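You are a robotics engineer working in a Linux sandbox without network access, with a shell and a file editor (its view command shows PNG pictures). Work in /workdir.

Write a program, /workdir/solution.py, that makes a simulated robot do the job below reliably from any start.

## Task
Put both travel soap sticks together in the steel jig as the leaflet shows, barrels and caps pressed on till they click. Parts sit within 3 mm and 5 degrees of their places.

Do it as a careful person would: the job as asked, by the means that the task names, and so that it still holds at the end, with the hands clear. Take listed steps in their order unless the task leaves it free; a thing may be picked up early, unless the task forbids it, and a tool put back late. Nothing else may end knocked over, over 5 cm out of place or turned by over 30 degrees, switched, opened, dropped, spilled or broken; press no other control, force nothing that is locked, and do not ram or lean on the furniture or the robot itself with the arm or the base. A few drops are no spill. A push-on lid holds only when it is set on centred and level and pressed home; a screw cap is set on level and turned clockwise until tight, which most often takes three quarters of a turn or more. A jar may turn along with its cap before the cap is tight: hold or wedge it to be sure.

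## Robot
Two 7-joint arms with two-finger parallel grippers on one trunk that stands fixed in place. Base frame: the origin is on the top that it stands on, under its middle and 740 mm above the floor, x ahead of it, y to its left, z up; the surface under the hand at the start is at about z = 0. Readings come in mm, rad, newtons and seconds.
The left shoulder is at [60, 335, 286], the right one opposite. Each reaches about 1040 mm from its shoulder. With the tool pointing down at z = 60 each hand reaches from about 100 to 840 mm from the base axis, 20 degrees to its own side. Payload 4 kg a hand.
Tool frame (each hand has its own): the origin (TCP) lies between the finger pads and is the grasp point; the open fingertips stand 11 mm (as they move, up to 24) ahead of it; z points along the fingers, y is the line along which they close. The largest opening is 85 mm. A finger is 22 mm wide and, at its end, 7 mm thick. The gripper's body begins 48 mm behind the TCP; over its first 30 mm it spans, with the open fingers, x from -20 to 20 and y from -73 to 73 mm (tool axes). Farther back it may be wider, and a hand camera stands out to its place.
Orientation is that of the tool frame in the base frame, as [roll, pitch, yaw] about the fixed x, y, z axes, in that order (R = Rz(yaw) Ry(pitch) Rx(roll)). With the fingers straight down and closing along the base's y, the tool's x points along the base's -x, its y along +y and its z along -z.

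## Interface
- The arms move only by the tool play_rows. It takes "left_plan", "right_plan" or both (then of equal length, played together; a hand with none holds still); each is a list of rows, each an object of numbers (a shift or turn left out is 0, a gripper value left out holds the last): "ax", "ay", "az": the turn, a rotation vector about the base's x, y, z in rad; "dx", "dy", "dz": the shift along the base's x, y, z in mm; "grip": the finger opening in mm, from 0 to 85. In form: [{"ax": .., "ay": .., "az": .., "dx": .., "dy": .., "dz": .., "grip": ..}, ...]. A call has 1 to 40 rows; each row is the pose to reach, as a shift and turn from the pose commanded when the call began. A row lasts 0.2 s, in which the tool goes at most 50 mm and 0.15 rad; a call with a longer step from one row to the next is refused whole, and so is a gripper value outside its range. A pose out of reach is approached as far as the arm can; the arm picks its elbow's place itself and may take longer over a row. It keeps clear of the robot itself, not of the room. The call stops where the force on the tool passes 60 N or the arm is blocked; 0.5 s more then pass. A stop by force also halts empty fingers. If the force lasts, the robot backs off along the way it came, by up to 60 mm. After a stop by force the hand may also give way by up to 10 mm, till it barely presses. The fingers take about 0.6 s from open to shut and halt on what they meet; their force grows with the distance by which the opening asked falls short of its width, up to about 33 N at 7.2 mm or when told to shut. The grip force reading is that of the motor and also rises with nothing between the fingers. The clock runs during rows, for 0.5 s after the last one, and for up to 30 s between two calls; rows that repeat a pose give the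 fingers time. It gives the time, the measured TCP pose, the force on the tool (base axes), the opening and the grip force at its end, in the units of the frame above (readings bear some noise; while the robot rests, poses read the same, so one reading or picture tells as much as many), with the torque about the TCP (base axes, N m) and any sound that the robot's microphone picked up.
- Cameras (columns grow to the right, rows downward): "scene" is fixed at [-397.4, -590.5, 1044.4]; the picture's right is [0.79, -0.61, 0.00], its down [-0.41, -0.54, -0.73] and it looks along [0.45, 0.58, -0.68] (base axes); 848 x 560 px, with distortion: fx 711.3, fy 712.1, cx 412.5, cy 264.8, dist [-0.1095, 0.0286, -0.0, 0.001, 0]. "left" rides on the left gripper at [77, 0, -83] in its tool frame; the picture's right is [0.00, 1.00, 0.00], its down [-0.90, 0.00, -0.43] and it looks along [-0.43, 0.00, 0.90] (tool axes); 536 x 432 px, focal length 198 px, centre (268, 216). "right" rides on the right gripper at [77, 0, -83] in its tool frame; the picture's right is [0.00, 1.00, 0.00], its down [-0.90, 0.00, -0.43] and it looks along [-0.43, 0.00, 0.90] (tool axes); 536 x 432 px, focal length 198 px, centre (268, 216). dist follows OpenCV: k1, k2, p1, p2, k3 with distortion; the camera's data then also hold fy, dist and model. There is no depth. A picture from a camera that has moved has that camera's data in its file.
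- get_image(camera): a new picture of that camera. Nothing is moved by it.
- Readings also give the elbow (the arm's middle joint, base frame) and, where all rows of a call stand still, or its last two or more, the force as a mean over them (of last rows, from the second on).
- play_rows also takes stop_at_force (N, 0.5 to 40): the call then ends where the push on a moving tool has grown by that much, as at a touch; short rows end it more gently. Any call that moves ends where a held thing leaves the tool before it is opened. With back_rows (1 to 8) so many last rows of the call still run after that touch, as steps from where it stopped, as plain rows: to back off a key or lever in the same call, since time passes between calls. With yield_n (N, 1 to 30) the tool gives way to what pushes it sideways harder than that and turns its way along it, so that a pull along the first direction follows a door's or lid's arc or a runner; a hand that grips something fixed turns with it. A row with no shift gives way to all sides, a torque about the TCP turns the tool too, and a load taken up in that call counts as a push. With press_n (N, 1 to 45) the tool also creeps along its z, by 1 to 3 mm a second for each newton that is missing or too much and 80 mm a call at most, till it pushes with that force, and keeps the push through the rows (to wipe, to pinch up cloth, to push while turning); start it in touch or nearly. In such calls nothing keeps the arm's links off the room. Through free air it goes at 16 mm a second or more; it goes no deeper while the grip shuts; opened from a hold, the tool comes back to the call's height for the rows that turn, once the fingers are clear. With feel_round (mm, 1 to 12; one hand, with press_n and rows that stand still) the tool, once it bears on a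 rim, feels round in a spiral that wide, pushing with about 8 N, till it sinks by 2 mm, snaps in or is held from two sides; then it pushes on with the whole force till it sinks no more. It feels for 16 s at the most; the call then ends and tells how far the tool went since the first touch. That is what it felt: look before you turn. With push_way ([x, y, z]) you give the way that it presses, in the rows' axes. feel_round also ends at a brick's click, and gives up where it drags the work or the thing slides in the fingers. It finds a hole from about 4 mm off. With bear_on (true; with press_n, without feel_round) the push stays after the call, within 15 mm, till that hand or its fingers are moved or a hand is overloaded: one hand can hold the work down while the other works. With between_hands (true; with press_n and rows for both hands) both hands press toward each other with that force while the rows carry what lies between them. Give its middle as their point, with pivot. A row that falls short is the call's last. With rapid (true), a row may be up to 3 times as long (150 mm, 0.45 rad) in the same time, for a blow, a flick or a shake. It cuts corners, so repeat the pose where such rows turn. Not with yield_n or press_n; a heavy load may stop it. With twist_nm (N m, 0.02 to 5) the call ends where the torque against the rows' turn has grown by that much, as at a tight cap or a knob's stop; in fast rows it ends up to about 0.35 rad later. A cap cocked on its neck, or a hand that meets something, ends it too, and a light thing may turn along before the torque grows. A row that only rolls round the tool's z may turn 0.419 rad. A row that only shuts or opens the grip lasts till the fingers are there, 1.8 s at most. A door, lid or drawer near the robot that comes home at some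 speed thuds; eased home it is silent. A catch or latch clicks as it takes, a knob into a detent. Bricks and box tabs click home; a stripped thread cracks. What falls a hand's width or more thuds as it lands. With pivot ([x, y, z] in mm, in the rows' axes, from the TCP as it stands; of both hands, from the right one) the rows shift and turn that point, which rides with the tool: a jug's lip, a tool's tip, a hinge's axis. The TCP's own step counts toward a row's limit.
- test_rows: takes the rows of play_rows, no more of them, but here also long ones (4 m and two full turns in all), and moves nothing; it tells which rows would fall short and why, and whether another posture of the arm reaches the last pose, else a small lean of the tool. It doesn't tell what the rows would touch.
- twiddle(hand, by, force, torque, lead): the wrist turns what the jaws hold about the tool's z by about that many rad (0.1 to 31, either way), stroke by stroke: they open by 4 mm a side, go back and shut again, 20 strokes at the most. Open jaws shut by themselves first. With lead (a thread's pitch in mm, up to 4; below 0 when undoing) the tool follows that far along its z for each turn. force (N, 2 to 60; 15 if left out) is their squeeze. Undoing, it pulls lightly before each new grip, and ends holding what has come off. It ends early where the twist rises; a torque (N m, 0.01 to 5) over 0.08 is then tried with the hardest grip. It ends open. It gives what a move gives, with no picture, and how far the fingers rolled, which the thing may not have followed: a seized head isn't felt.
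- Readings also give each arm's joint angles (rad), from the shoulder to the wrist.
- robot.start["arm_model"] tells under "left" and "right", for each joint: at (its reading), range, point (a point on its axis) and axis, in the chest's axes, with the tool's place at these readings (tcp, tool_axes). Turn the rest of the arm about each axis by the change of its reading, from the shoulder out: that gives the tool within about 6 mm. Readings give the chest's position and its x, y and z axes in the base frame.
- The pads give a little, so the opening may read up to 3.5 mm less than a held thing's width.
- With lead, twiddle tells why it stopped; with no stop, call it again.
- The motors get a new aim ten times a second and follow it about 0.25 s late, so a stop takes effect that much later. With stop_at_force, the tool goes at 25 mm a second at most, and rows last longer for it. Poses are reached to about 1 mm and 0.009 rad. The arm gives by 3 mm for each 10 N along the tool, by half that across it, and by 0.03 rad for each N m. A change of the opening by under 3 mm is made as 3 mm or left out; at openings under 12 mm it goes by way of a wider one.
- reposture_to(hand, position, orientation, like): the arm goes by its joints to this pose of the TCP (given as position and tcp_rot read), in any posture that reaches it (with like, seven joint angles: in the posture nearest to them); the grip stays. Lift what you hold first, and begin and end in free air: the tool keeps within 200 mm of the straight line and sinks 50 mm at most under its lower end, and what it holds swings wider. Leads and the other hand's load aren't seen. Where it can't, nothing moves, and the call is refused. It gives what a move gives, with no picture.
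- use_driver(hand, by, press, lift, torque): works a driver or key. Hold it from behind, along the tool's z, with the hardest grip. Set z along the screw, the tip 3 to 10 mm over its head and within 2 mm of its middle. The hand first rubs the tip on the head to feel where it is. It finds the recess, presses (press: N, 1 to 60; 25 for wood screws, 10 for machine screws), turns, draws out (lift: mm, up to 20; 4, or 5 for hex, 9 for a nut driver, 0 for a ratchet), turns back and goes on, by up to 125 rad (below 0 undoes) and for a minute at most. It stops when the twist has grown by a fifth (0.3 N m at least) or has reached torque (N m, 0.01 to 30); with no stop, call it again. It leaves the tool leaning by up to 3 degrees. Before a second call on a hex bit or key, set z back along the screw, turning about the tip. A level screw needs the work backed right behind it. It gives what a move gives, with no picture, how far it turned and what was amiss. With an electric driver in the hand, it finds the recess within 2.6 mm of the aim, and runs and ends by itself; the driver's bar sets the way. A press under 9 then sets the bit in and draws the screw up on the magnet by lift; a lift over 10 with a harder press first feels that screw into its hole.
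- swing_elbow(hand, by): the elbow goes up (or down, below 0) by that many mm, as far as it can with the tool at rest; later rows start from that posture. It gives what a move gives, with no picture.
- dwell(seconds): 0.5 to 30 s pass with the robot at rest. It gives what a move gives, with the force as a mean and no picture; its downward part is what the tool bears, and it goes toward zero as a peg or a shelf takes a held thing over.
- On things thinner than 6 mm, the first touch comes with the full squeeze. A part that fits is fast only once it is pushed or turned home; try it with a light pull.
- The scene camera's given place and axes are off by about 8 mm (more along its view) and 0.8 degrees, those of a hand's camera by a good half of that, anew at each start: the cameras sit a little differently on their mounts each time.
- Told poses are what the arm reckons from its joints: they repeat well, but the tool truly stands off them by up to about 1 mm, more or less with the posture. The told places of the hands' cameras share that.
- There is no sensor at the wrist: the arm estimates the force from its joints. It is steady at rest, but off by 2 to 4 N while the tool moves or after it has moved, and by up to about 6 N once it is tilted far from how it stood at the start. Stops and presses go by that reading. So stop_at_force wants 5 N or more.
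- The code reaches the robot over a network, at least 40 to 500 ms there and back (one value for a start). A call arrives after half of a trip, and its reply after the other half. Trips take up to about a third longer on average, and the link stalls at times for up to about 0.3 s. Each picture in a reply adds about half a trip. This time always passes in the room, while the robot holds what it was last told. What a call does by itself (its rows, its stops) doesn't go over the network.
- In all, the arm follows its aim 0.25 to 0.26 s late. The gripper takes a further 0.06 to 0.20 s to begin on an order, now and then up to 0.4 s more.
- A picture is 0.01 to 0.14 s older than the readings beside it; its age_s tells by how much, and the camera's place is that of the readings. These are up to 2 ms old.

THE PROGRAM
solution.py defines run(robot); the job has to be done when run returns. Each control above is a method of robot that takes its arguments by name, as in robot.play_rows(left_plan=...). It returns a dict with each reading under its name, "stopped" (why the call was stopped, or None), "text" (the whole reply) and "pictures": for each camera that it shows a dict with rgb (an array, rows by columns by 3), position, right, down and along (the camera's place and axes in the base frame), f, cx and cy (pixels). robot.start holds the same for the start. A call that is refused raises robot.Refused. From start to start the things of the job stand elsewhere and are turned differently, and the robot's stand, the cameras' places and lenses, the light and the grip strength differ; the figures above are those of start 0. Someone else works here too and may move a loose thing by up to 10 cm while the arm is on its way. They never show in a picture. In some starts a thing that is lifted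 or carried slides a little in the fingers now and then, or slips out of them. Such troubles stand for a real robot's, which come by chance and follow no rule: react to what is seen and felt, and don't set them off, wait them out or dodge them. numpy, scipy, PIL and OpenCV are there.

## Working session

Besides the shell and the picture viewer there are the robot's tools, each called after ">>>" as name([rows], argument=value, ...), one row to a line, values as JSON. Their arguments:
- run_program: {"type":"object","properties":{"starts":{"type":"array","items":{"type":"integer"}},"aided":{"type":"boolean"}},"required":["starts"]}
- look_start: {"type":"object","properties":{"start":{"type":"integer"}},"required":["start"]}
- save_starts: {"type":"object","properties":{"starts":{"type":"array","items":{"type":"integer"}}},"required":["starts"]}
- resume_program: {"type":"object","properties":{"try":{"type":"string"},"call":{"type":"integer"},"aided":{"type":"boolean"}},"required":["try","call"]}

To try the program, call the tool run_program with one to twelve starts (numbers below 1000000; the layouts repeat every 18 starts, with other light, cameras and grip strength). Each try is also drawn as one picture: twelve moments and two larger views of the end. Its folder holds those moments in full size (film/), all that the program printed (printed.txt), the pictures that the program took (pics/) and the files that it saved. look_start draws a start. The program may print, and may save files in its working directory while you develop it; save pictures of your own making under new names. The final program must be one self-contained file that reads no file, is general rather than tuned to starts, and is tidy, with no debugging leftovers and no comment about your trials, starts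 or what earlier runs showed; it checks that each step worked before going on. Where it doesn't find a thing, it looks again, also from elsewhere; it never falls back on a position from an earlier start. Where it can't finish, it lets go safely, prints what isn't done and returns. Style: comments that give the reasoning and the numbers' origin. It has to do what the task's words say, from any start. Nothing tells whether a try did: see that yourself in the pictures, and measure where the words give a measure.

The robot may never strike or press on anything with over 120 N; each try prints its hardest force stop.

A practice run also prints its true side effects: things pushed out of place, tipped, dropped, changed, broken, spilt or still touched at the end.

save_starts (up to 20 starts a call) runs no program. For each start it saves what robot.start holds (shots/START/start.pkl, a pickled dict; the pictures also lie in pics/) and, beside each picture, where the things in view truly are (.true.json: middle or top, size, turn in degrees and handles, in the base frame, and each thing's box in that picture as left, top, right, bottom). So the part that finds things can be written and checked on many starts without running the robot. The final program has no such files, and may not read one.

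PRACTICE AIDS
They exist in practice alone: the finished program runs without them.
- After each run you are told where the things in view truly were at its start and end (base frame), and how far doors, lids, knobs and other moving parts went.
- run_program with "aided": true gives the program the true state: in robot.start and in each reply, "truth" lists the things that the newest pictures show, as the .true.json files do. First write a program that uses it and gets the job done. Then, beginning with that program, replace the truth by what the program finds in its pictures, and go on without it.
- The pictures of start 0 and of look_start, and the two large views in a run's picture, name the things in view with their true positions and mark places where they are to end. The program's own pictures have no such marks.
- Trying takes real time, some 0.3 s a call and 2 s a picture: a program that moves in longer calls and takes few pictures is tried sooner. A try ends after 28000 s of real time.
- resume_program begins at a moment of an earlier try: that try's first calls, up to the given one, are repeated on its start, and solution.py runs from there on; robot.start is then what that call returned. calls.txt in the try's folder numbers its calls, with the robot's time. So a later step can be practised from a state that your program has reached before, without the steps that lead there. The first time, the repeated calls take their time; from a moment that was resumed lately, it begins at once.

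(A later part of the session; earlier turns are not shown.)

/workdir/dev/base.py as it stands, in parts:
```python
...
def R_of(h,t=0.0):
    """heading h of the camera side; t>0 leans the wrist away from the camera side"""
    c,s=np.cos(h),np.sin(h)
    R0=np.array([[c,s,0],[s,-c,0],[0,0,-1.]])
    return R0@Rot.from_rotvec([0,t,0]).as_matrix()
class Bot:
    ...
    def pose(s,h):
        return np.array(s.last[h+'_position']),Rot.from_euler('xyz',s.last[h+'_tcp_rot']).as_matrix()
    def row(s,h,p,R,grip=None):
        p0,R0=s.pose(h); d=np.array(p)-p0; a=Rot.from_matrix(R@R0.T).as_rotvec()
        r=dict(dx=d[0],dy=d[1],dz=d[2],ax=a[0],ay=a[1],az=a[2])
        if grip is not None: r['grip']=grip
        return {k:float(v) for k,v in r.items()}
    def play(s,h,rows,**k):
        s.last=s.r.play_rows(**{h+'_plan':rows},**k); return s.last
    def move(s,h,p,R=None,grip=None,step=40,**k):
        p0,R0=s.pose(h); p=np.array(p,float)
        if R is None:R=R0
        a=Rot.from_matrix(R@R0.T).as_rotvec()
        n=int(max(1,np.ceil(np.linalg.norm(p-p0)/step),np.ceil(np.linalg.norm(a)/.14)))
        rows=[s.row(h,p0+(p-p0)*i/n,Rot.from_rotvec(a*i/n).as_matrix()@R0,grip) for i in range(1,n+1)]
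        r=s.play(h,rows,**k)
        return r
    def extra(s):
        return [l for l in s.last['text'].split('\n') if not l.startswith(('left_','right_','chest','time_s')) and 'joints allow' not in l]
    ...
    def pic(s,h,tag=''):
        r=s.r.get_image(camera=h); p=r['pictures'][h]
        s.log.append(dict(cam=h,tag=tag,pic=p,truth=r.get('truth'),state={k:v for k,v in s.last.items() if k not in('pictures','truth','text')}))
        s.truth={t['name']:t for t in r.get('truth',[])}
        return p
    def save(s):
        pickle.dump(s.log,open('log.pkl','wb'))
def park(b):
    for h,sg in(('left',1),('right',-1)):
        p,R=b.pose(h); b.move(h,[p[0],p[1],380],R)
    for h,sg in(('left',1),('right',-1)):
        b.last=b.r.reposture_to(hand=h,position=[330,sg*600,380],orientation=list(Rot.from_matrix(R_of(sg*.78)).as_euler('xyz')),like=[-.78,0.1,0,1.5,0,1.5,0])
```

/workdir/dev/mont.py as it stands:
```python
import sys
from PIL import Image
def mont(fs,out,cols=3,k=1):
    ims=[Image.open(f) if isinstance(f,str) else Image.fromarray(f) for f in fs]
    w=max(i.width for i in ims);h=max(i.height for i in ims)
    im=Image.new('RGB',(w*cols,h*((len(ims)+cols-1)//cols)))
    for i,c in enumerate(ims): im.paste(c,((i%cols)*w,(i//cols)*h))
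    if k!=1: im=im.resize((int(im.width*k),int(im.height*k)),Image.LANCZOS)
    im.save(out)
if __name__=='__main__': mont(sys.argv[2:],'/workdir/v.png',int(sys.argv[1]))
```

View /workdir/v.png

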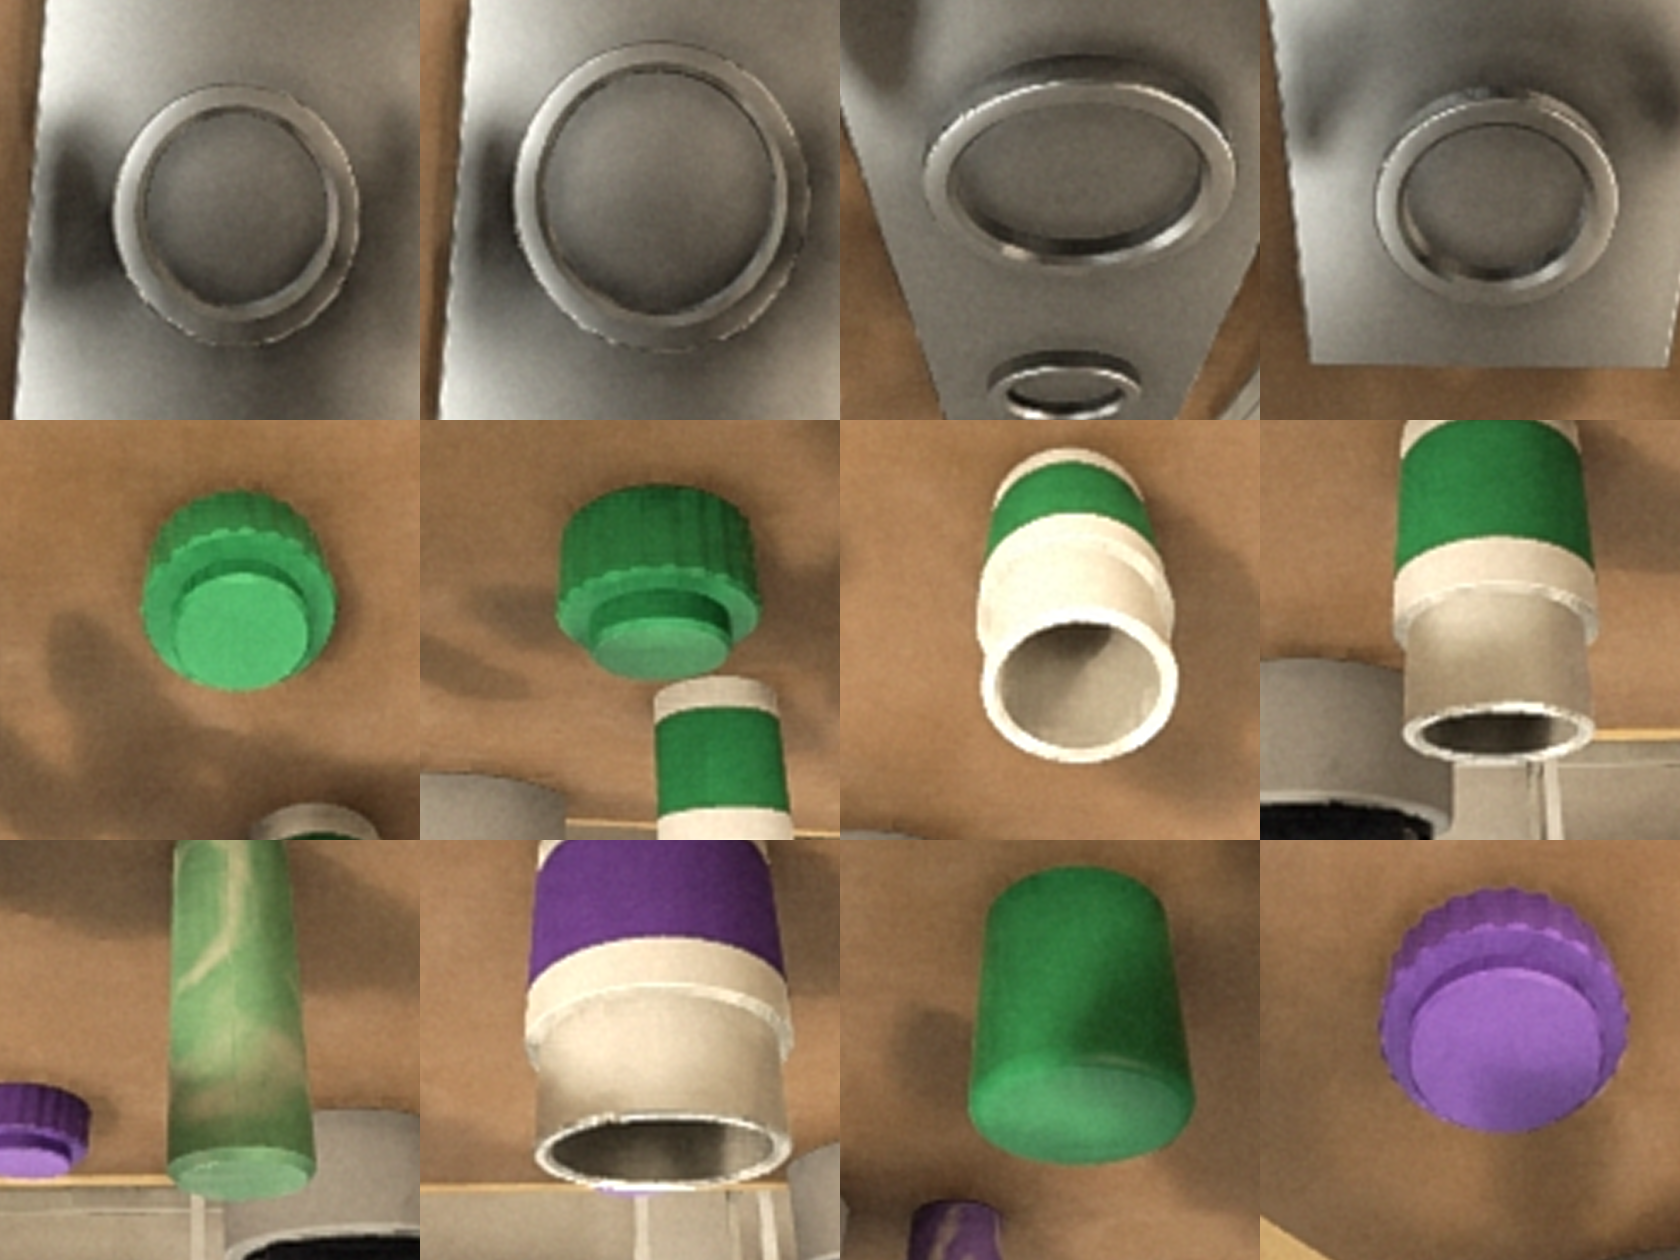

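```bash
cd /workdir; cat > dev/ba.py <<'E'
import pickle,sys,numpy as np,cv2
from scipy.optimize import least_squares
from scipy.spatial.transform import Rotation as Rot
def calib(pics,free=6,verbose=True):
    sift=cv2.SIFT_create(1500,contrastThreshold=.03,enable_precise_upscale=True)
    m=np.full((432,536),255,np.uint8);m[245:,:200]=0;m[245:,330:]=0;m[355:]=0
    F=[sift.detectAndCompute(cv2.cvtColor(p['rgb'],cv2.COLOR_RGB2GRAY),m) for p in pics]
    Rs=np.array([np.c_[p['right'],p['down'],p['along']] for p in pics]);Cs=np.array([p['position'] for p in pics])
    bf=cv2.BFMatcher();I=[];J=[];A=[];B=[]
    for i in range(len(pics)):
        for j in range(i):
            if F[i][1] is None or F[j][1] is None or len(F[j][1])<2: continue
            for a,b in bf.knnMatch(F[i][1],F[j][1],k=2):
                if a.distance<.65*b.distance and F[i][0][a.queryIdx].size<8: I.append(i);J.append(j);A.append(F[i][0][a.queryIdx].pt);B.append(F[j][0][a.trainIdx].pt)
    I,J,A,B=map(np.array,(I,J,A,B))
    def res(x,I,J,A,B):
        x=np.r_[x,np.zeros(10-len(x))]
        R=Rs@Rot.from_rotvec(x[3:6]/100).as_matrix();C=Cs+Rs@x[:3]
        def ray(K,U):
            n=(U-[268+x[8],216+x[9]])/(198+x[6]);n=n*(1+x[7]/100*(n**2).sum(1))[:,None]
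            d=np.einsum('nij,nj->ni',R[K],np.c_[n,np.ones(len(n))]);return d
        a,b=ray(I,A),ray(J,B);t=C[I]-C[J]
        la=np.einsum('nji,nj->ni',R[I],np.cross(t,b));lb=np.einsum('nji,nj->ni',R[J],np.cross(t,a))
        return 198*(a*np.cross(t,b)).sum(1)/np.sqrt((la[:,:2]**2).sum(1)+(lb[:,:2]**2).sum(1))
    x=np.zeros(free)
    for th in (8,3,1.2,.8):
        k=np.abs(res(x,I,J,A,B))<th
        o=least_squares(res,x,args=(I[k],J[k],A[k],B[k]),loss='soft_l1',f_scale=.3);x=o.x
    sd=np.sqrt(np.diag(np.linalg.inv(o.jac.T@o.jac)))*o.fun.std()
    if verbose: print(k.sum(),len(k),'rms',o.fun.std().round(3),x.round(2),'sd',sd.round(2))
    return x
if __name__=='__main__':
    np.set_printoptions(suppress=True,linewidth=200)
    L=pickle.load(open('runs/005_start17/log.pkl','rb'))
    P=[l['pic'] for l in L[:35]]
    for f in (6,8,10): calib(P,f)
    calib(P[:5])
    L=pickle.load(open('runs/003_start2/log.pkl','rb'))
    for h in('left','right'):
        for f in (6,10): calib([l['pic'] for l in L if l['cam']==h],f)
E
python3 dev/ba.py
```

```text
402 1869 rms 0.353 [-4.09  4.43  3.82 -0.05 -0.15  0.77] sd [0.13 0.11 0.22 0.03 0.04 0.08]
405 1869 rms 0.351 [-4.91  4.05  3.21 -0.14 -0.01  0.91  1.37  0.  ] sd [0.19 0.14 0.31 0.04 0.05 0.08 0.3  0.15]
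403 1869 rms 0.336 [-5.59  4.13  2.76 -0.17 -0.13  0.85  1.74 -0.17 -0.84  0.16] sd [0.16 0.17 0.24 0.08 0.06 0.07 0.27 0.14 0.21 0.21]
186 382 rms 0.302 [-4.03  4.22  2.06 -0.13 -0.17  0.82] sd [0.12 0.23 1.85 0.06 0.04 0.37]
212 480 rms 0.282 [ 2.68 -0.02  0.18  0.06  0.19  0.19] sd [0.16 0.09 0.49 0.02 0.04 0.07]
208 480 rms 0.256 [ 1.36  1.47 -1.38  0.32  0.24  0.11  1.6   0.57 -0.62  0.28] sd [0.25 0.13 1.37 0.09 0.05 0.06 0.82 0.11 0.17 0.25]
189 457 rms 0.29 [-1.85  1.6  -5.59 -0.6  -0.84  0.3 ] sd [0.18 0.23 0.47 0.06 0.05 0.08]
189 457 rms 0.262 [ -3.63   1.11 -14.88  -0.76  -1.01   0.36   5.56  -0.06  -1.53   0.16] sd [0.33 0.32 1.2  0.11 0.05 0.07 0.7  0.14 0.21 0.34]
```

```bash
cd /workdir; cat > dev/t.py <<'E'
import pickle,sys,numpy as np,cv2
from scipy.spatial.transform import Rotation as Rot
from scipy.ndimage import map_coordinates
sys.path.insert(0,'dev');from mont import mont
L=pickle.load(open('runs/005_start17/log.pkl','rb'))
x=np.array([-4.09,4.43,3.82,-0.05,-0.15,0.77])
def cam(p):
    R=np.c_[p['right'],p['down'],p['along']];return p['position']+R@x[:3],R@Rot.from_rotvec(x[3:]/100).as_matrix()
def plane(i,o,e1,e2,w,h,k=6):
    C,R=cam(L[i]['pic']);a,b=np.meshgrid(np.arange(w[0]*k,w[1]*k)/k,np.arange(h[1]*k,h[0]*k,-1)/k)
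    X=(np.array(o)+a[...,None]*e1+b[...,None]*e2-C)@R
    im=cv2.remap(L[i]['pic']['rgb'],(268+198*X[...,0]/X[...,2]).astype('f4'),(216+198*X[...,1]/X[...,2]).astype('f4'),cv2.INTER_CUBIC)
    g=(np.abs(a/5-np.round(a/5))<1e-6)&(np.abs(b-np.round(b))<1e-6)|(np.abs(b/5-np.round(b/5))<1e-6)&(np.abs(a-np.round(a))<1e-6)
    im[g]=(255,0,0); im[(np.abs(a)<1e-6)|(np.abs(b)<1e-6)]=(0,0,255)
    return im
ex,ey,ez=np.eye(3)
c,s=np.cos(np.radians(-91)),np.sin(np.radians(-91));e1=np.array([c,s,0]);e2=np.array([-s,c,0])
mont([plane(i,(328,-58,z),e1,e2,(-110,110),(-50,50),4) for z in (12,20) for i in (5,8,9,10)],'v.png',2)
E
python3 dev/t.py
```

```text
(no output)
```

View /workdir/v.png

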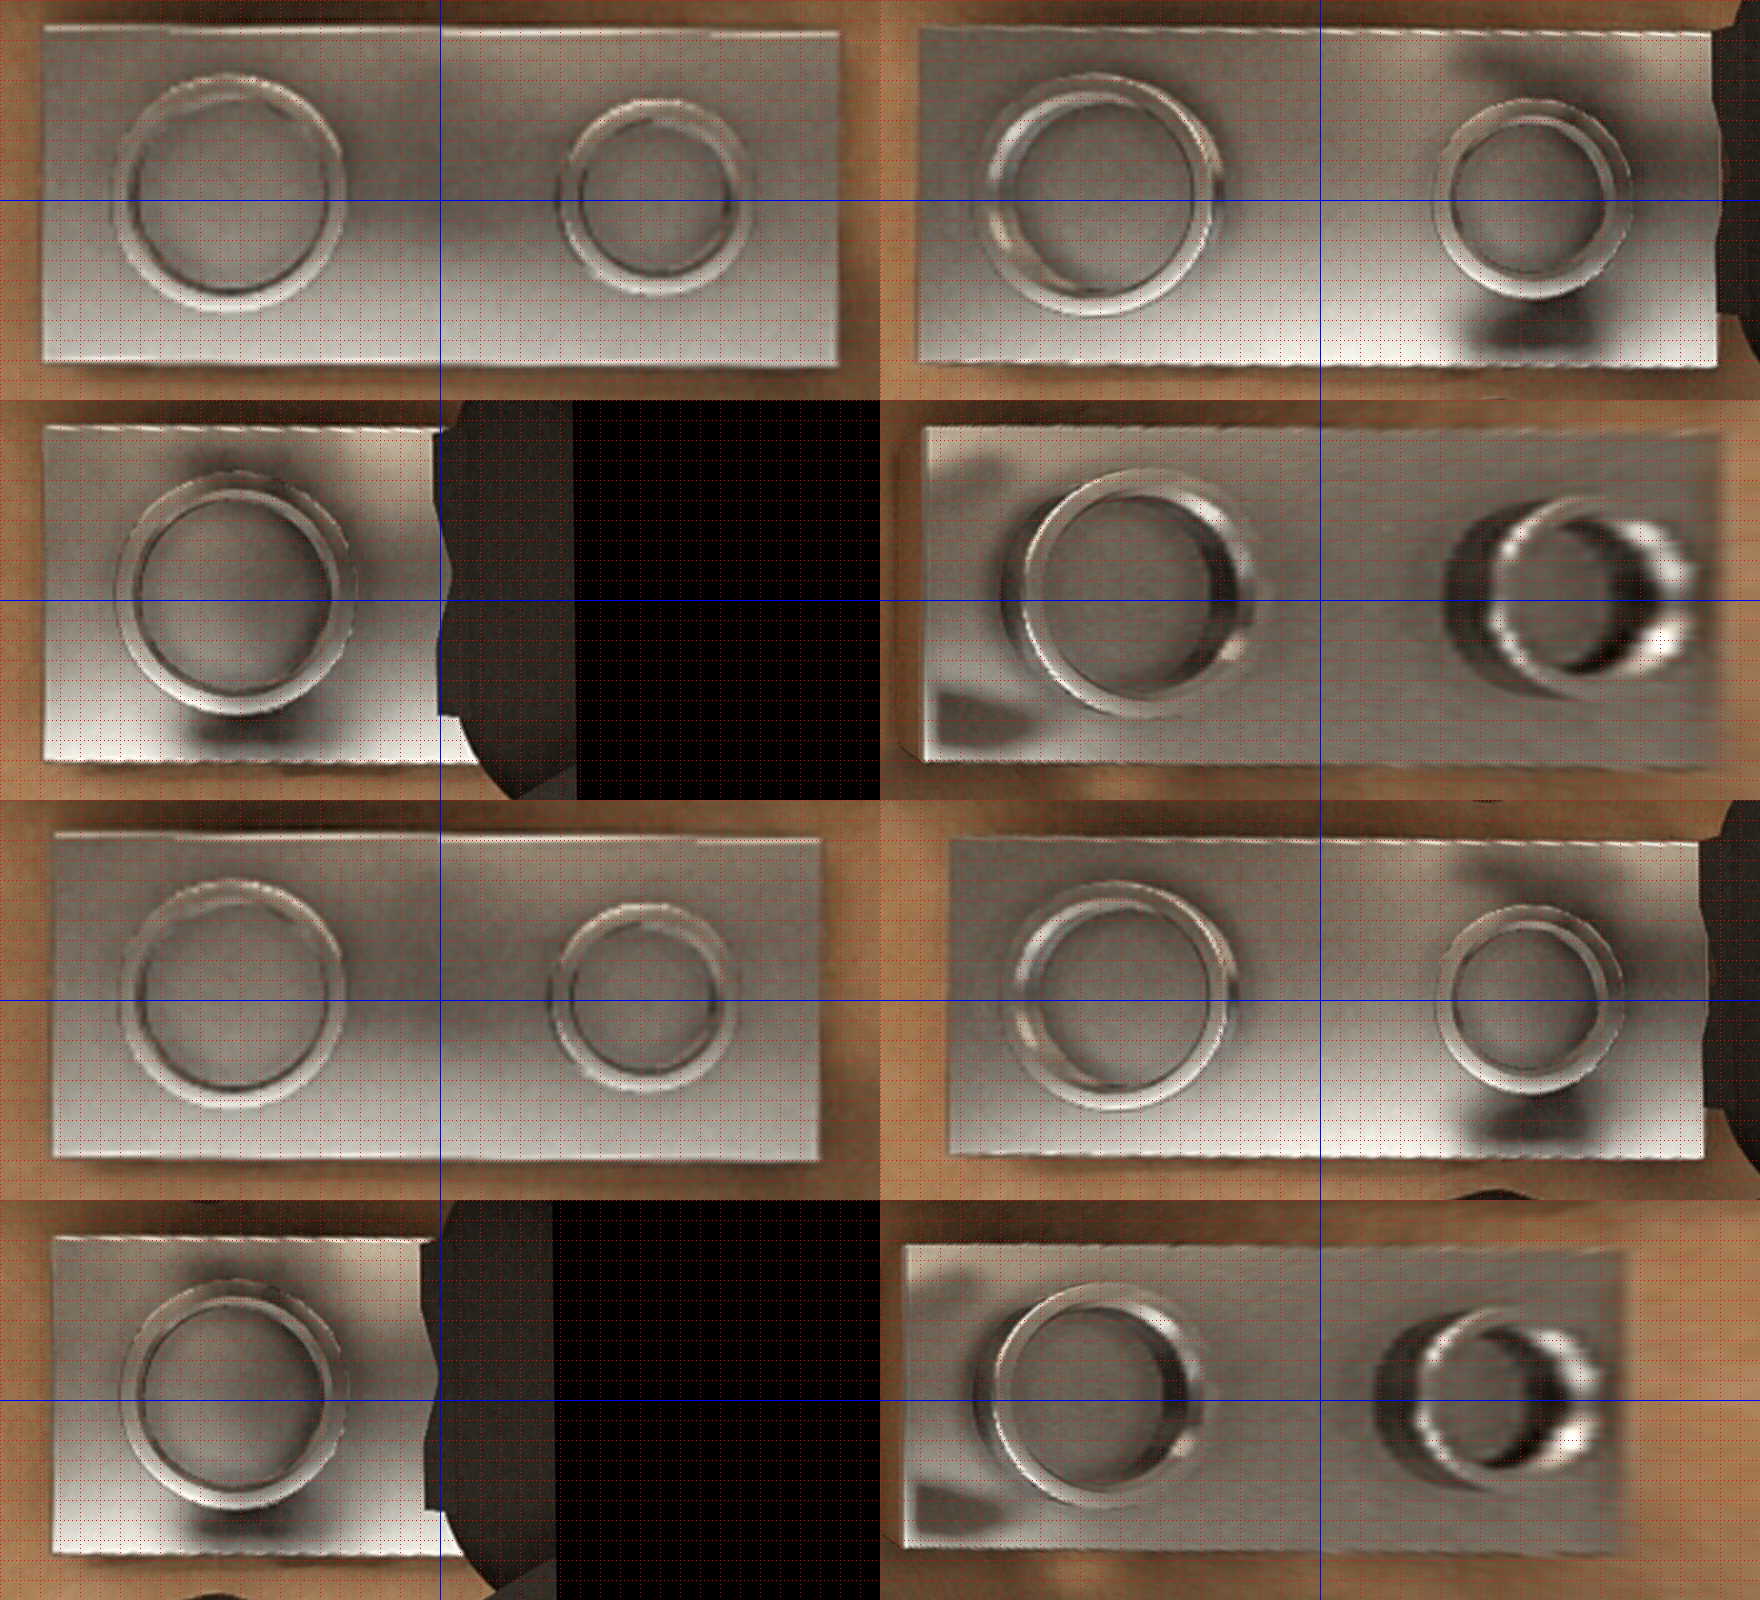

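```bash
cd /workdir; cat dev/base.py > solution.py; cat >> solution.py <<'E'
def run(robot):
    b=Bot(robot); park(b); h='right'
    def say(tag):
        r=b.last; print(tag,r['time_s'],r[h+'_position'],'F',r[h+'_contact_force'],'w',r[h+'_gripper_width'],r[h+'_grip_force'],r['stopped'],b.extra())
    def go(p,hd,t=0,tag=None,g=None,**k):
        b.move(h,p,R_of(hd,t),grip=g,**k)
        if b.last['stopped']: say('STOP')
        if tag is not None:
            b.last=robot.dwell(seconds=.5); b.pic(h,tag)
    def tr(n):
        t=b.truth.get(n); print('   truth',n,t and (t['centre'],t['tilt'],t['foot_top_z']))
    go((300,-200,330),0,0)
    S=(327.9,-110)
    for n,(x,y),D,tip,zs,lead,hd in [('green case foot',(226,-18),35,9.5,12,8,0.3),('green case barrel',(151,-62),35,18,28,7,0),('green soap stick',(182,51),24,55,35,53,0),('green case cap',(239,286),36,12,72,33,0.5)]:
        zg=tip+23.7
        go((x,y,170),hd,g=D+20)
        go((x,y,zg+15),hd); go((x,y,zg),hd,tag='pre');say('at')
        b.play(h,[dict(grip=0)]);say('grip')
        go((x,y,zg+30),hd,tag='held');say('lift');tr(n)
        go((x,y,180),hd);go((*S,180),1.0)
        go((*S,zs+lead+zg+12),1.0);go((*S,zs+lead+zg+3),1.0,tag='over');say('over');tr(n)
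        go((*S,zs+zg-4),1.0,step=3,stop_at_force=6);say('touch %.1f'%(zs+zg));b.pic(h,'touch');tr(n)
        for f in ((10,) if 'foot' in n or 'stick' in n else (10,15,20,25,30)):
            b.play(h,[{}]*6,press_n=f);say('press%d'%f)
        b.pic(h,'pressed');tr(n)
        b.play(h,[dict(grip=D+20)]);say('open')
        go((*S,b.pose(h)[0][2]+40),1.0,tag='done');tr(n)
        go((*S,180),1.0)
    b.save()
E
```

```text
(no output)
```

>>> run_program(starts=[17], aided=true)

```text
start 17: the program ran to its end; ended at 144 s after 109 calls; force stops 0; side effects: none; picture: runs/006_start17/film.png
truly, at the start (base frame, mm): steel jig middle [328.0, -58.0, 10.0], turned -91.0 degrees; purple case foot middle [51.0, 123.0, 12.0], turned 75.0 degrees; purple soap stick middle [88.0, 250.0, 35.0], turned 82.0 degrees; green case foot middle [226.0, -18.0, 12.0], turned -56.0 degrees; green soap stick middle [182.0, 51.0, 35.0], turned 51.0 degrees; purple case barrel middle [208.0, 119.0, 30.0], turned -1.0 degrees; purple case cap middle [124.0, -164.0, 20.0], turned 149.0 degrees; green case barrel middle [151.0, -62.0, 30.0], turned -65.0 degrees; green case cap middle [239.0, 286.0, 20.0], turned 146.0 degrees; soap stick leaflet middle [498.0, 6.0, 133.0], turned -94.0 degrees
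truly, at the end (base frame, mm): steel jig middle [328.0, -58.0, 10.0], turned -91.0 degrees; purple case foot middle [51.0, 123.0, 12.0], turned 75.0 degrees; purple soap stick middle [88.0, 250.0, 35.0], turned 82.0 degrees; green case foot middle [327.0, -110.0, 26.0], turned -14.0 degrees; green soap stick middle [233.0, -8.0, 35.0], turned 76.0 degrees; purple case barrel middle [208.0, 119.0, 30.0], turned -1.0 degrees; purple case cap middle [124.0, -164.0, 20.0], turned 149.0 degrees; green case barrel middle [327.0, -110.0, 61.0], turned -6.0 degrees; green case cap middle [327.0, -110.0, 93.0], turned 174.0 degrees; soap stick leaflet middle [498.0, 6.0, 133.0], turned -94.0 degrees
 hand): the held thing left the tool; the commanded pose is now the measured one']
over 93.8 [327.6, -109.3, 169.3] F [1.3, 1.2, 1.2] w 0.0 33.8 None []
   truth green soap stick ([233.0, -8.0, 35.0], 0, [0.0, 70.0])
touch 113.7 98.6 [327.6, -110.1, 109.4] F [1.7, 0.8, 0.6] w 0.0 34.1 None []
   truth green soap stick ([233.0, -8.0, 35.0], 0, [0.0, 70.0])
press10 100.6 [328.4, -109.0, 107.1] F [1.5, -0.2, 10.1] w 0.0 31.7 None []
   truth green soap stick ([233.0, -8.0, 35.0], 0, [0.0, 70.0])
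open 102.8 [328.3, -108.6, 107.7] F [0.8, -0.1, 4.3] w 46.3 0.1 None []
   truth green soap stick ([233.0, -8.0, 35.0], 0, [0.0, 70.0])
at 113.7 [238.1, 286.7, 34.9] F [1.2, 1.1, 0.2] w 55.9 0.0 None []
grip 115.6 [238.1, 286.7, 35.0] F [0.9, 0.9, 0.1] w 36.0 41.9 None []
lift 117.7 [239.7, 285.3, 66.3] F [1.1, 0.5, 0.2] w 36.0 41.3 None []
   truth green case cap ([240.0, 286.0, 51.0], 0, [31.0, 71.0])
over 126.4 [327.6, -110.2, 144.5] F [1.5, 1.4, 0.6] w 36.0 41.3 None []
   truth green case cap ([328.0, -109.0, 129.0], 0, [109.0, 149.0])
STOP 128.9 [328.0, -109.4, 126.3] F [1.4, 1.1, 1.8] w 36.0 41.5 stopped in row 9 (right hand): the force on the tool changed by as much as was asked; the commanded pose now lies on the row's line, as far along as the tool got ["stopped in row 9 (right hand): the force on the tool changed by as much as was asked; the commanded pose now lies on the row's line, as far along as the tool got"]
touch 107.7 128.9 [328.0, -109.4, 126.3] F [1.4, 1.1, 1.8] w 36.0 41.5 stopped in row 9 (right hand): the force on the tool changed by as much as was asked; the commanded pose now lies on the row's line, as far along as the tool got ["stopped in row 9 (right hand): the force on the tool changed by as much as was asked; the commanded pose now lies on the row's line, as far along as the tool got"]
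   truth green case cap ([328.0, -109.0, 111.0], 0, [91.0, 131.0])
press10 130.8 [328.3, -109.6, 125.8] F [-0.1, 1.0, 10.9] w 36.0 41.5 None []
press15 132.7 [328.4, -109.5, 124.8] F [0.6, 1.4, 15.0] w 36.0 42.2 None []
press20 134.5 [327.4, -110.1, 112.2] F [1.9, 1.7, 0.6] w 36.0 41.9 None []
press25 136.3 [330.3, -106.5, 108.2] F [0.0, 2.0, 24.8] w 36.0 41.5 None ['heard: snap']
press30 138.1 [330.2, -106.6, 108.1] F [-0.9, 1.4, 30.1] w 36.0 41.5 None []
   truth green case cap ([331.0, -105.0, 93.0], 5, [71.0, 115.0])
open 140.2 [330.2, -106.4, 109.1] F [1.8, 1.7, 1.1] w 55.9 0.0 None []
   truth green case cap ([327.0, -110.0, 93.0], 0, [73.0, 113.0])
```

```bash
cd /workdir; head -52 runs/006_start17/printed.txt | cut -c1-200
```

```text
at 28.1 [226.0, -18.1, 32.8] F [0.8, 0.7, 1.3] w 55.2 0.0 None []
grip 30.0 [226.0, -18.2, 32.8] F [0.8, 0.7, 1.3] w 34.8 41.3 None []
lift 31.9 [226.6, -18.2, 63.2] F [1.5, 1.1, 0.6] w 34.8 41.4 None []
   truth green case foot ([227.0, -18.0, 42.0], 0, [30.0, 53.0])
over 38.0 [327.7, -110.3, 56.1] F [2.0, 1.0, 0.8] w 34.8 42.0 None []
   truth green case foot ([328.0, -110.0, 35.0], 0, [23.0, 47.0])
STOP 39.6 [327.4, -110.9, 50.4] F [0.7, 1.2, 0.2] w 34.8 41.7 stopped in row 4 (right hand): the force on the tool changed by as much as was asked; the commanded pose now lies on the row's line, as fa
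touch 45.2 39.6 [327.4, -110.9, 50.4] F [0.7, 1.2, 0.2] w 34.8 41.7 stopped in row 4 (right hand): the force on the tool changed by as much as was asked; the commanded pose now lies on the row's line,
   truth green case foot ([327.0, -110.0, 29.0], 0, [18.0, 41.0])
press10 41.6 [327.1, -110.6, 46.8] F [-1.7, -1.5, 9.6] w 34.8 41.8 None []
   truth green case foot ([327.0, -110.0, 25.0], 0, [14.0, 37.0])
open 43.2 [327.0, -110.6, 46.8] F [1.0, 1.2, 0.7] w 55.2 0.2 None []
   truth green case foot ([327.0, -110.0, 26.0], 0, [14.0, 37.0])
at 52.0 [151.1, -61.6, 41.6] F [0.0, 0.6, 0.6] w 55.2 0.1 None []
grip 53.9 [151.1, -61.6, 41.5] F [0.0, 0.7, 0.5] w 34.8 41.7 None []
lift 55.8 [151.4, -61.3, 71.3] F [1.4, 1.4, -0.2] w 34.8 41.4 None []
   truth green case barrel ([152.0, -61.0, 60.0], 0, [30.0, 90.0])
over 62.7 [327.9, -110.5, 80.2] F [-0.8, 1.3, 2.0] w 34.8 42.2 None []
   truth green case barrel ([328.0, -110.0, 69.0], 1, [39.0, 99.0])
STOP 64.2 [327.6, -110.5, 77.7] F [0.4, 0.5, 1.9] w 34.8 41.9 stopped in row 3 (right hand): the force on the tool changed by as much as was asked; the commanded pose now lies on the row's line, as fa
touch 69.7 64.2 [327.6, -110.5, 77.7] F [0.4, 0.5, 1.9] w 34.8 41.9 stopped in row 3 (right hand): the force on the tool changed by as much as was asked; the commanded pose now lies on the row's line,
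   truth green case barrel ([328.0, -109.0, 66.0], 1, [36.0, 97.0])
press10 66.1 [327.6, -110.2, 76.1] F [-2.8, -0.7, 8.5] w 34.8 41.6 None []
press15 67.9 [327.8, -110.3, 74.8] F [-3.7, -1.8, 14.5] w 34.8 41.6 None []
press20 69.7 [327.8, -110.1, 71.8] F [-3.8, -3.1, 20.1] w 34.8 42.6 None ['heard: snap']
press25 71.5 [327.8, -110.1, 71.7] F [-3.8, -3.1, 24.7] w 34.8 41.8 None []
press30 73.4 [327.9, -109.9, 71.4] F [-4.5, -3.7, 29.4] w 34.8 41.4 None []
   truth green case barrel ([328.0, -109.0, 60.0], 1, [30.0, 91.0])
open 75.7 [327.8, -109.9, 72.2] F [1.1, 0.4, -0.5] w 55.7 0.0 None []
   truth green case barrel ([327.0, -110.0, 61.0], 0, [31.0, 91.0])
at 84.2 [183.1, 50.5, 78.7] F [2.0, 1.4, 0.7] w 44.4 0.0 None []
grip 86.1 [183.1, 50.5, 78.8] F [2.0, 1.5, 0.9] w 23.3 42.0 None []
lift 88.0 [181.4, 50.8, 108.9] F [0.9, 0.0, 0.5] w 23.3 41.8 None []
   truth green soap stick ([181.0, 51.0, 65.0], 0, [30.0, 100.0])
STOP 90.7 [268.8, -44.9, 180.2] F [2.1, 0.9, 0.7] w 0.0 34.0 stopped in row 5 (right hand): the held thing left the tool; the commanded pose is now the measured one ['heard: thud', 'stopped in row 5 (
over 93.8 [327.6, -109.3, 169.3] F [1.3, 1.2, 1.2] w 0.0 33.8 None []
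   truth green soap stick ([233.0, -8.0, 35.0], 0, [0.0, 70.0])
touch 113.7 98.6 [327.6, -110.1, 109.4] F [1.7, 0.8, 0.6] w 0.0 34.1 None []
   truth green soap stick ([233.0, -8.0, 35.0], 0, [0.0, 70.0])
press10 100.6 [328.4, -109.0, 107.1] F [1.5, -0.2, 10.1] w 0.0 31.7 None []
   truth green soap stick ([233.0, -8.0, 35.0], 0, [0.0, 70.0])
open 102.8 [328.3, -108.6, 107.7] F [0.8, -0.1, 4.3] w 46.3 0.1 None []
   truth green soap stick ([233.0, -8.0, 35.0], 0, [0.0, 70.0])
at 113.7 [238.1, 286.7, 34.9] F [1.2, 1.1, 0.2] w 55.9 0.0 None []
grip 115.6 [238.1, 286.7, 35.0] F [0.9, 0.9, 0.1] w 36.0 41.9 None []
lift 117.7 [239.7, 285.3, 66.3] F [1.1, 0.5, 0.2] w 36.0 41.3 None []
   truth green case cap ([240.0, 286.0, 51.0], 0, [31.0, 71.0])
over 126.4 [327.6, -110.2, 144.5] F [1.5, 1.4, 0.6] w 36.0 41.3 None []
   truth green case cap ([328.0, -109.0, 129.0], 0, [109.0, 149.0])
STOP 128.9 [328.0, -109.4, 126.3] F [1.4, 1.1, 1.8] w 36.0 41.5 stopped in row 9 (right hand): the force on the tool changed by as much as was asked; the commanded pose now lies on the row's line, as 
touch 107.7 128.9 [328.0, -109.4, 126.3] F [1.4, 1.1, 1.8] w 36.0 41.5 stopped in row 9 (right hand): the force on the tool changed by as much as was asked; the commanded pose now lies on the row's li
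   truth green case cap ([328.0, -109.0, 111.0], 0, [91.0, 131.0])
```

```bash
cd /workdir
cat > dev/t.py <<'E'
import pickle,sys,numpy as np,cv2
sys.path.insert(0,'dev');from mont import mont
L=pickle.load(open('runs/003_start2/log.pkl','rb'))
ims=[]
for i,(u,v) in [(3,(440,185)),(5,(200,75)),(11,(100,185)),(13,(340,75))]:
    k=4;im=cv2.warpAffine(L[i]['pic']['rgb'],np.array([[k,0,400-k*u],[0,k,300.-k*v]]),(800,600),flags=cv2.INTER_CUBIC)
    ims.append((255*(im/255.)**.7).astype('u1'))
mont(ims,'v.png',2)
E
python3 dev/t.py
```

```text
(no output)
```

View /workdir/v.png

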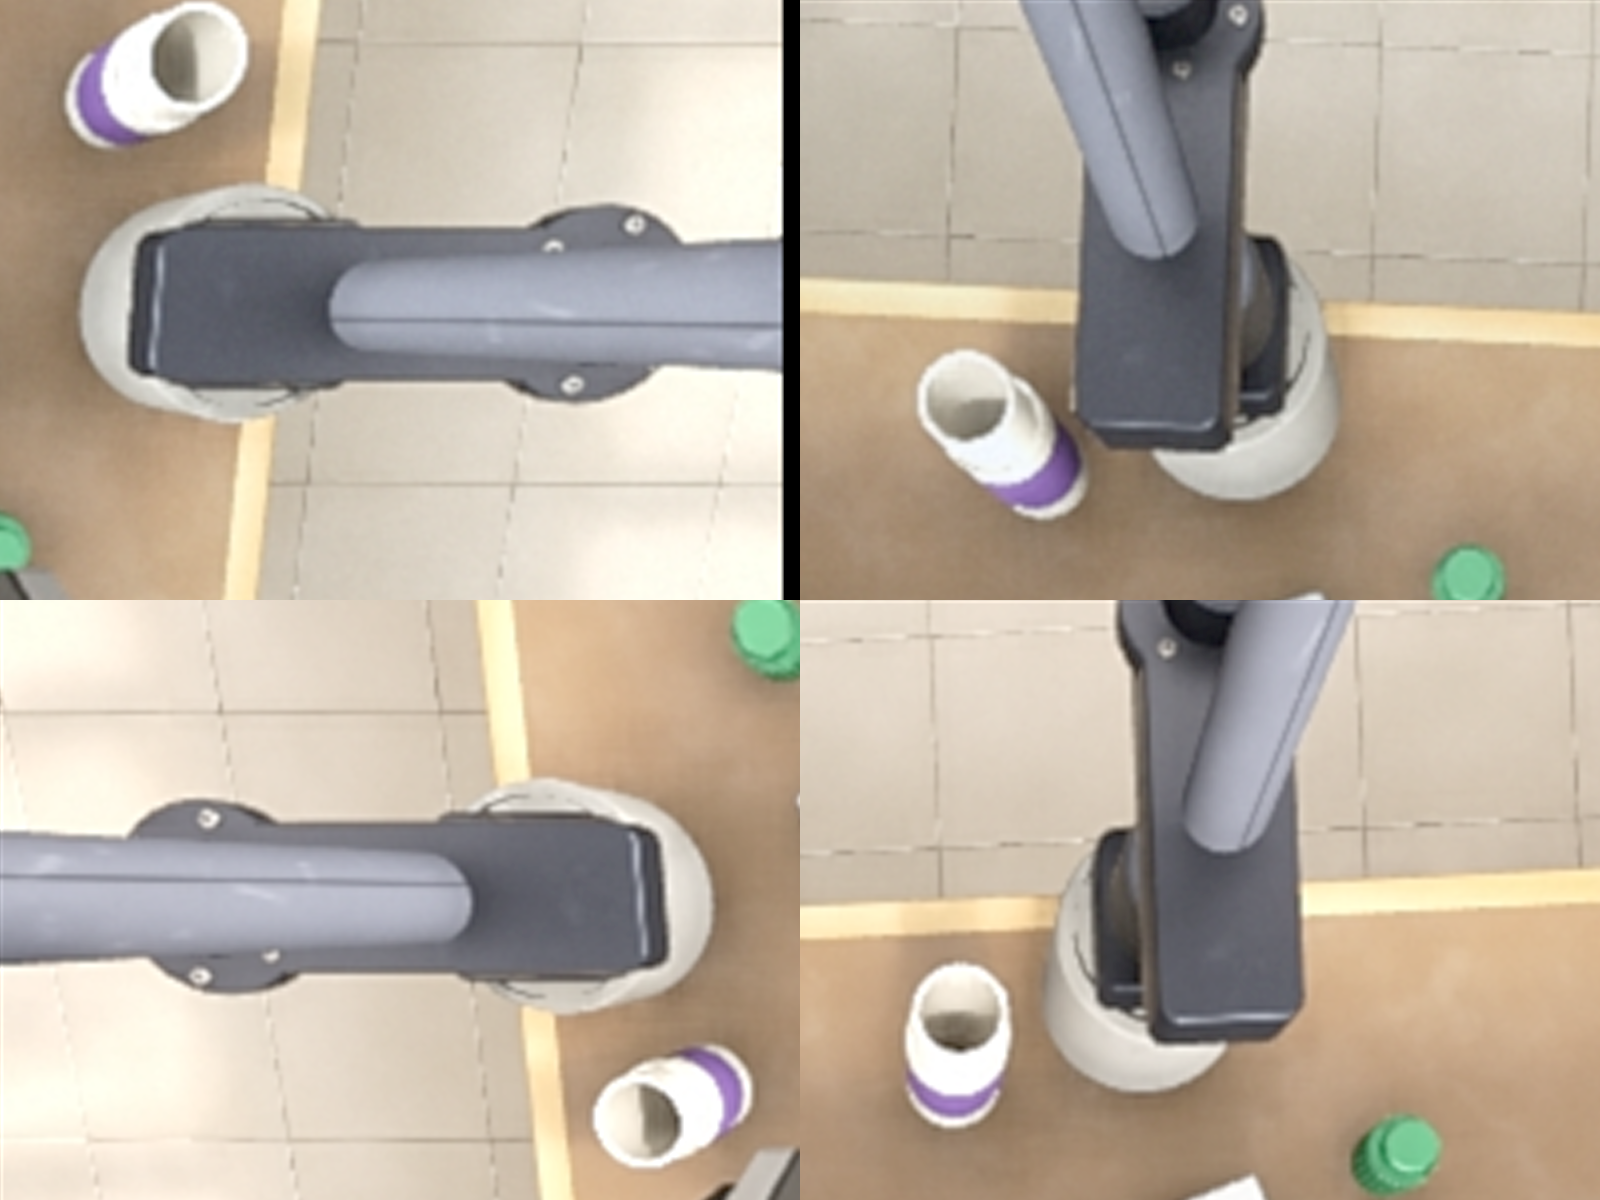

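```bash
cd /workdir; cat > dev/t.py <<'E'
import pickle,sys,numpy as np,cv2
from scipy.spatial.transform import Rotation as Rot
np.set_printoptions(suppress=True,precision=1)
L=pickle.load(open('runs/003_start2/log.pkl','rb'))
X={'left':np.array([2.68,-0.02,0.18,0.06,0.19,0.19]),'right':np.array([-1.85,1.6,-5.59,-0.6,-0.84,0.3])}
V=[(3,(440,185)),(5,(200,75)),(11,(100,185)),(13,(340,75))]
def ray(U,W):
    k=int(U>=800)+2*int(W>=600);i,(u,v)=V[k];u+=(U%800-400)/4;v+=(W%600-300)/4
    p=L[i]['pic'];x=X[L[i]['cam']];R=np.c_[p['right'],p['down'],p['along']]
    d=R@Rot.from_rotvec(x[3:]/100).as_matrix()@[(u-268)/198,(v-216)/198,1];return p['position']+R@x[:3],d/np.linalg.norm(d)
def tri(*P):
    A=0;b=0
    for q in P:
        c,d=ray(*q);M=np.eye(3)-np.outer(d,d);A=A+M;b=b+M@c
    return np.linalg.solve(A,b)
def onz(q,z):
    c,d=ray(*q);return c+d*(z-c[2])/d[2]
print('corner+y',tri((152,375),(1225,425),(632,828),(1298,1018)))
print('corner-y',tri((160,238),(1085,420),(643,968),(1160,1022)))
print('pole front',tri((330,305),(1160,258),(472,900),(1222,852)))
print('screw',tri((1182,70),(1166,648)),tri((1238,14),(572,384),(208,818)))
print('base',onz((80,315),0),onz((1245,497),0),onz((712,900),0),onz((1145,1090),0))
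for q in [(780,322),(2,878),(1080,2),(1315,605)]:
    c,d=ray(*q);print(c+d*(-c[1])/d[1])
print('edge',onz((262,560),0),onz((225,560),0))
E
python3 dev/t.py
cat dev/base.py > solution.py; cat >> solution.py <<'E'
import re
def run(robot):
    b=Bot(robot); park(b); h='right'
    b.move(h,(300,-200,330),R_of(0));b.move(h,(300,-100,200),R_of(0.7))
    def test(ps,hd,t=0,g=None):
        r=robot.test_rows(right_plan=[b.row(h,p,R_of(hd,t),g) for p in ps]); m=re.search(r'\(row (\d+): (.*?); short by ([\d.]+)',r['text'])
        return (m[1],m[2][-12:],float(m[3])) if m else 'ok'
    for g,gr in ((85,None),(85,30),(30,None)):
      b.play(h,[dict(grip=g)])
      for hd in (0,1.57,3.14):
        if hd!=1.57 and (g,gr)!=(85,None): continue
        print('front',g,gr,hd,[(z,test([(250,0,z),(0,0,z)],hd,0,gr)) for z in (15,35,60,90,130,170,250,350)])
    b.play(h,[dict(grip=60)])
    for hd in (-1.57,0,1.57):
        print('top',hd,[((x,y),test([(200,y,250),(x,y,250),(x,y,0)],hd)) for x,y in ((60,0),(80,0),(100,0),(20,80),(40,110),(6,174),(59,226),(143,269),(40,-95))])
E
```

```text
corner+y [68.7 25.9 99.5]
corner-y [ 68.6 -24.   99.4]
pole front [  8.4   0.5 100.5]
screw [-93.2  -6.4  71.5] [-74.5  28.  107.9]
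base [49.   5.2  0. ] [47.5  4.9  0. ] [49.6 -0.4  0. ] [49.2 -0.5  0. ]
[275.9   0.  418.3]
[178.4   0.  350.2]
[-20.   -0.  160.5]
[ -4.9   0.  171.7]
edge [-51.3 127.2   0. ] [-32.7 127.2  -0. ]
```

>>> run_program(starts=[17], aided=true)

```text
start 17: the program ran to its end; ended at 35 s after 77 calls; force stops 0; side effects: none; picture: runs/007_start17/film.png
truly, at the start (base frame, mm): steel jig middle [328.0, -58.0, 10.0], turned -91.0 degrees; purple case foot middle [51.0, 123.0, 12.0], turned 75.0 degrees; purple soap stick middle [88.0, 250.0, 35.0], turned 82.0 degrees; green case foot middle [226.0, -18.0, 12.0], turned -56.0 degrees; green soap stick middle [182.0, 51.0, 35.0], turned 51.0 degrees; purple case barrel middle [208.0, 119.0, 30.0], turned -1.0 degrees; purple case cap middle [124.0, -164.0, 20.0], turned 149.0 degrees; green case barrel middle [151.0, -62.0, 30.0], turned -65.0 degrees; green case cap middle [239.0, 286.0, 20.0], turned 146.0 degrees; soap stick leaflet middle [498.0, 6.0, 133.0], turned -94.0 degrees
truly, at the end (base frame, mm): steel jig middle [328.0, -58.0, 10.0], turned -91.0 degrees; purple case foot middle [51.0, 123.0, 12.0], turned 75.0 degrees; purple soap stick middle [88.0, 250.0, 35.0], turned 82.0 degrees; green case foot middle [226.0, -18.0, 12.0], turned -56.0 degrees; green soap stick middle [182.0, 51.0, 35.0], turned 51.0 degrees; purple case barrel middle [208.0, 119.0, 30.0], turned -1.0 degrees; purple case cap middle [124.0, -164.0, 20.0], turned 149.0 degrees; green case barrel middle [151.0, -62.0, 30.0], turned -65.0 degrees; green case cap middle [239.0, 286.0, 20.0], turned 146.0 degrees; soap stick leaflet middle [498.0, 6.0, 133.0], turned -94.0 degrees
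front 85 None 0 [(15, ('2', "robot's body", 77.0)), (35, ('2', "robot's body", 69.0)), (60, ('2', "robot's body", 63.0)), (90, ('2', "robot's body", 55.0)), (130, ('2', "robot's body", 45.0)), (170, ('2', "robot's body", 35.0)), (250, ('2', "robot's body", 14.0)), (350, 'ok')]
front 85 None 1.57 [(15, ('2', "robot's body", 123.0)), (35, ('2', "robot's body", 111.0)), (60, ('2', "robot's body", 100.0)), (90, ('2', "robot's body", 90.0)), (130, ('2', "robot's body", 76.0)), (170, ('2', "robot's body", 66.0)), (250, ('2', "robot's body", 46.0)), (350, ('2', "robot's body", 21.0))]
front 85 None 3.14 [(15, ('2', "robot's body", 111.0)), (35, ('2', "robot's body", 106.0)), (60, ('2', "robot's body", 100.0)), (90, ('2', "robot's body", 93.0)), (130, ('2', "robot's body", 83.0)), (170, ('2', "robot's body", 73.0)), (250, ('2', "robot's body", 53.0)), (350, ('2', "robot's body", 27.0))]
front 85 30 1.57 [(15, ('2', "robot's body", 123.0)), (35, ('2', "robot's body", 111.0)), (60, ('2', "robot's body", 100.0)), (90, ('2', "robot's body", 90.0)), (130, ('2', "robot's body", 76.0)), (170, ('2', "robot's body", 66.0)), (250, ('2', "robot's body", 46.0)), (350, ('2', "robot's body", 21.0))]
front 30 None 1.57 [(15, ('2', "robot's body", 104.0)), (35, ('2', "robot's body", 94.0)), (60, ('2', "robot's body", 84.0)), (90, ('2', "robot's body", 70.0)), (130, ('2', "robot's body", 60.0)), (170, ('2', "robot's body", 50.0)), (250, ('2', "robot's body", 30.0)), (350, ('2', "robot's body", 5.0))]
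top -1.57 [((60, 0), ('3', "robot's body", 155.0)), ((80, 0), ('3', "robot's body", 78.0)), ((100, 0), ('3', "robot's body", 29.0)), ((20, 80), ('3', "robot's body", 115.0)), ((40, 110), 'ok'), ((6, 174), 'ok'), ((59, 226), ('3', 'he other arm', 247.0)), ((143, 269), ('2', 'he other arm', 31.0)), ((40, -95), 'ok')]
top 0 [((60, 0), ('3', "robot's body", 67.0)), ((80, 0), ('3', "robot's body", 11.0)), ((100, 0), 'ok'), ((20, 80), ('3', "robot's body", 77.0)), ((40, 110), ('3', "robot's body", 4.0)), ((6, 174), 'ok'), ((59, 226), ('2', 'he other arm', 71.0)), ((143, 269), ('3', 'he other arm', 250.0)), ((40, -95), ('3', "robot's body", 25.0))]
top 1.57 [((60, 0), ('3', "robot's body", 154.0)), ((80, 0), ('3', "robot's body", 77.0)), ((100, 0), ('3', "robot's body", 29.0)), ((20, 80), ('3', "robot's body", 11.0)), ((40, 110), 'ok'), ((6, 174), 'ok'), ((59, 226), ('2', 'he other arm', 62.0)), ((143, 269), ('2', 'he other arm', 31.0)), ((40, -95), ('3', "robot's body", 13.0))]
```

```bash
cd /workdir; cat dev/base.py > solution.py; cat >> solution.py <<'E'
def run(robot):
    b=Bot(robot); park(b); h='right'
    b.move(h,(300,-250,330),R_of(0));b.move(h,(300,-160,330),R_of(1.57));b.move(h,(300,-100,330),R_of(1.57,1.3));b.say(h)
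    b.move('left',(300,300,380),R_of(0))
    for hd,g in ((0,85),(-1.5708,85),(-1.5708,60),(-1.5708,35)):
        b.move('left',(300,60,320),R_of(hd),grip=g);b.last=robot.dwell(seconds=1);b.pic(h)
    b.save()
E
```

```text
(no output)
```

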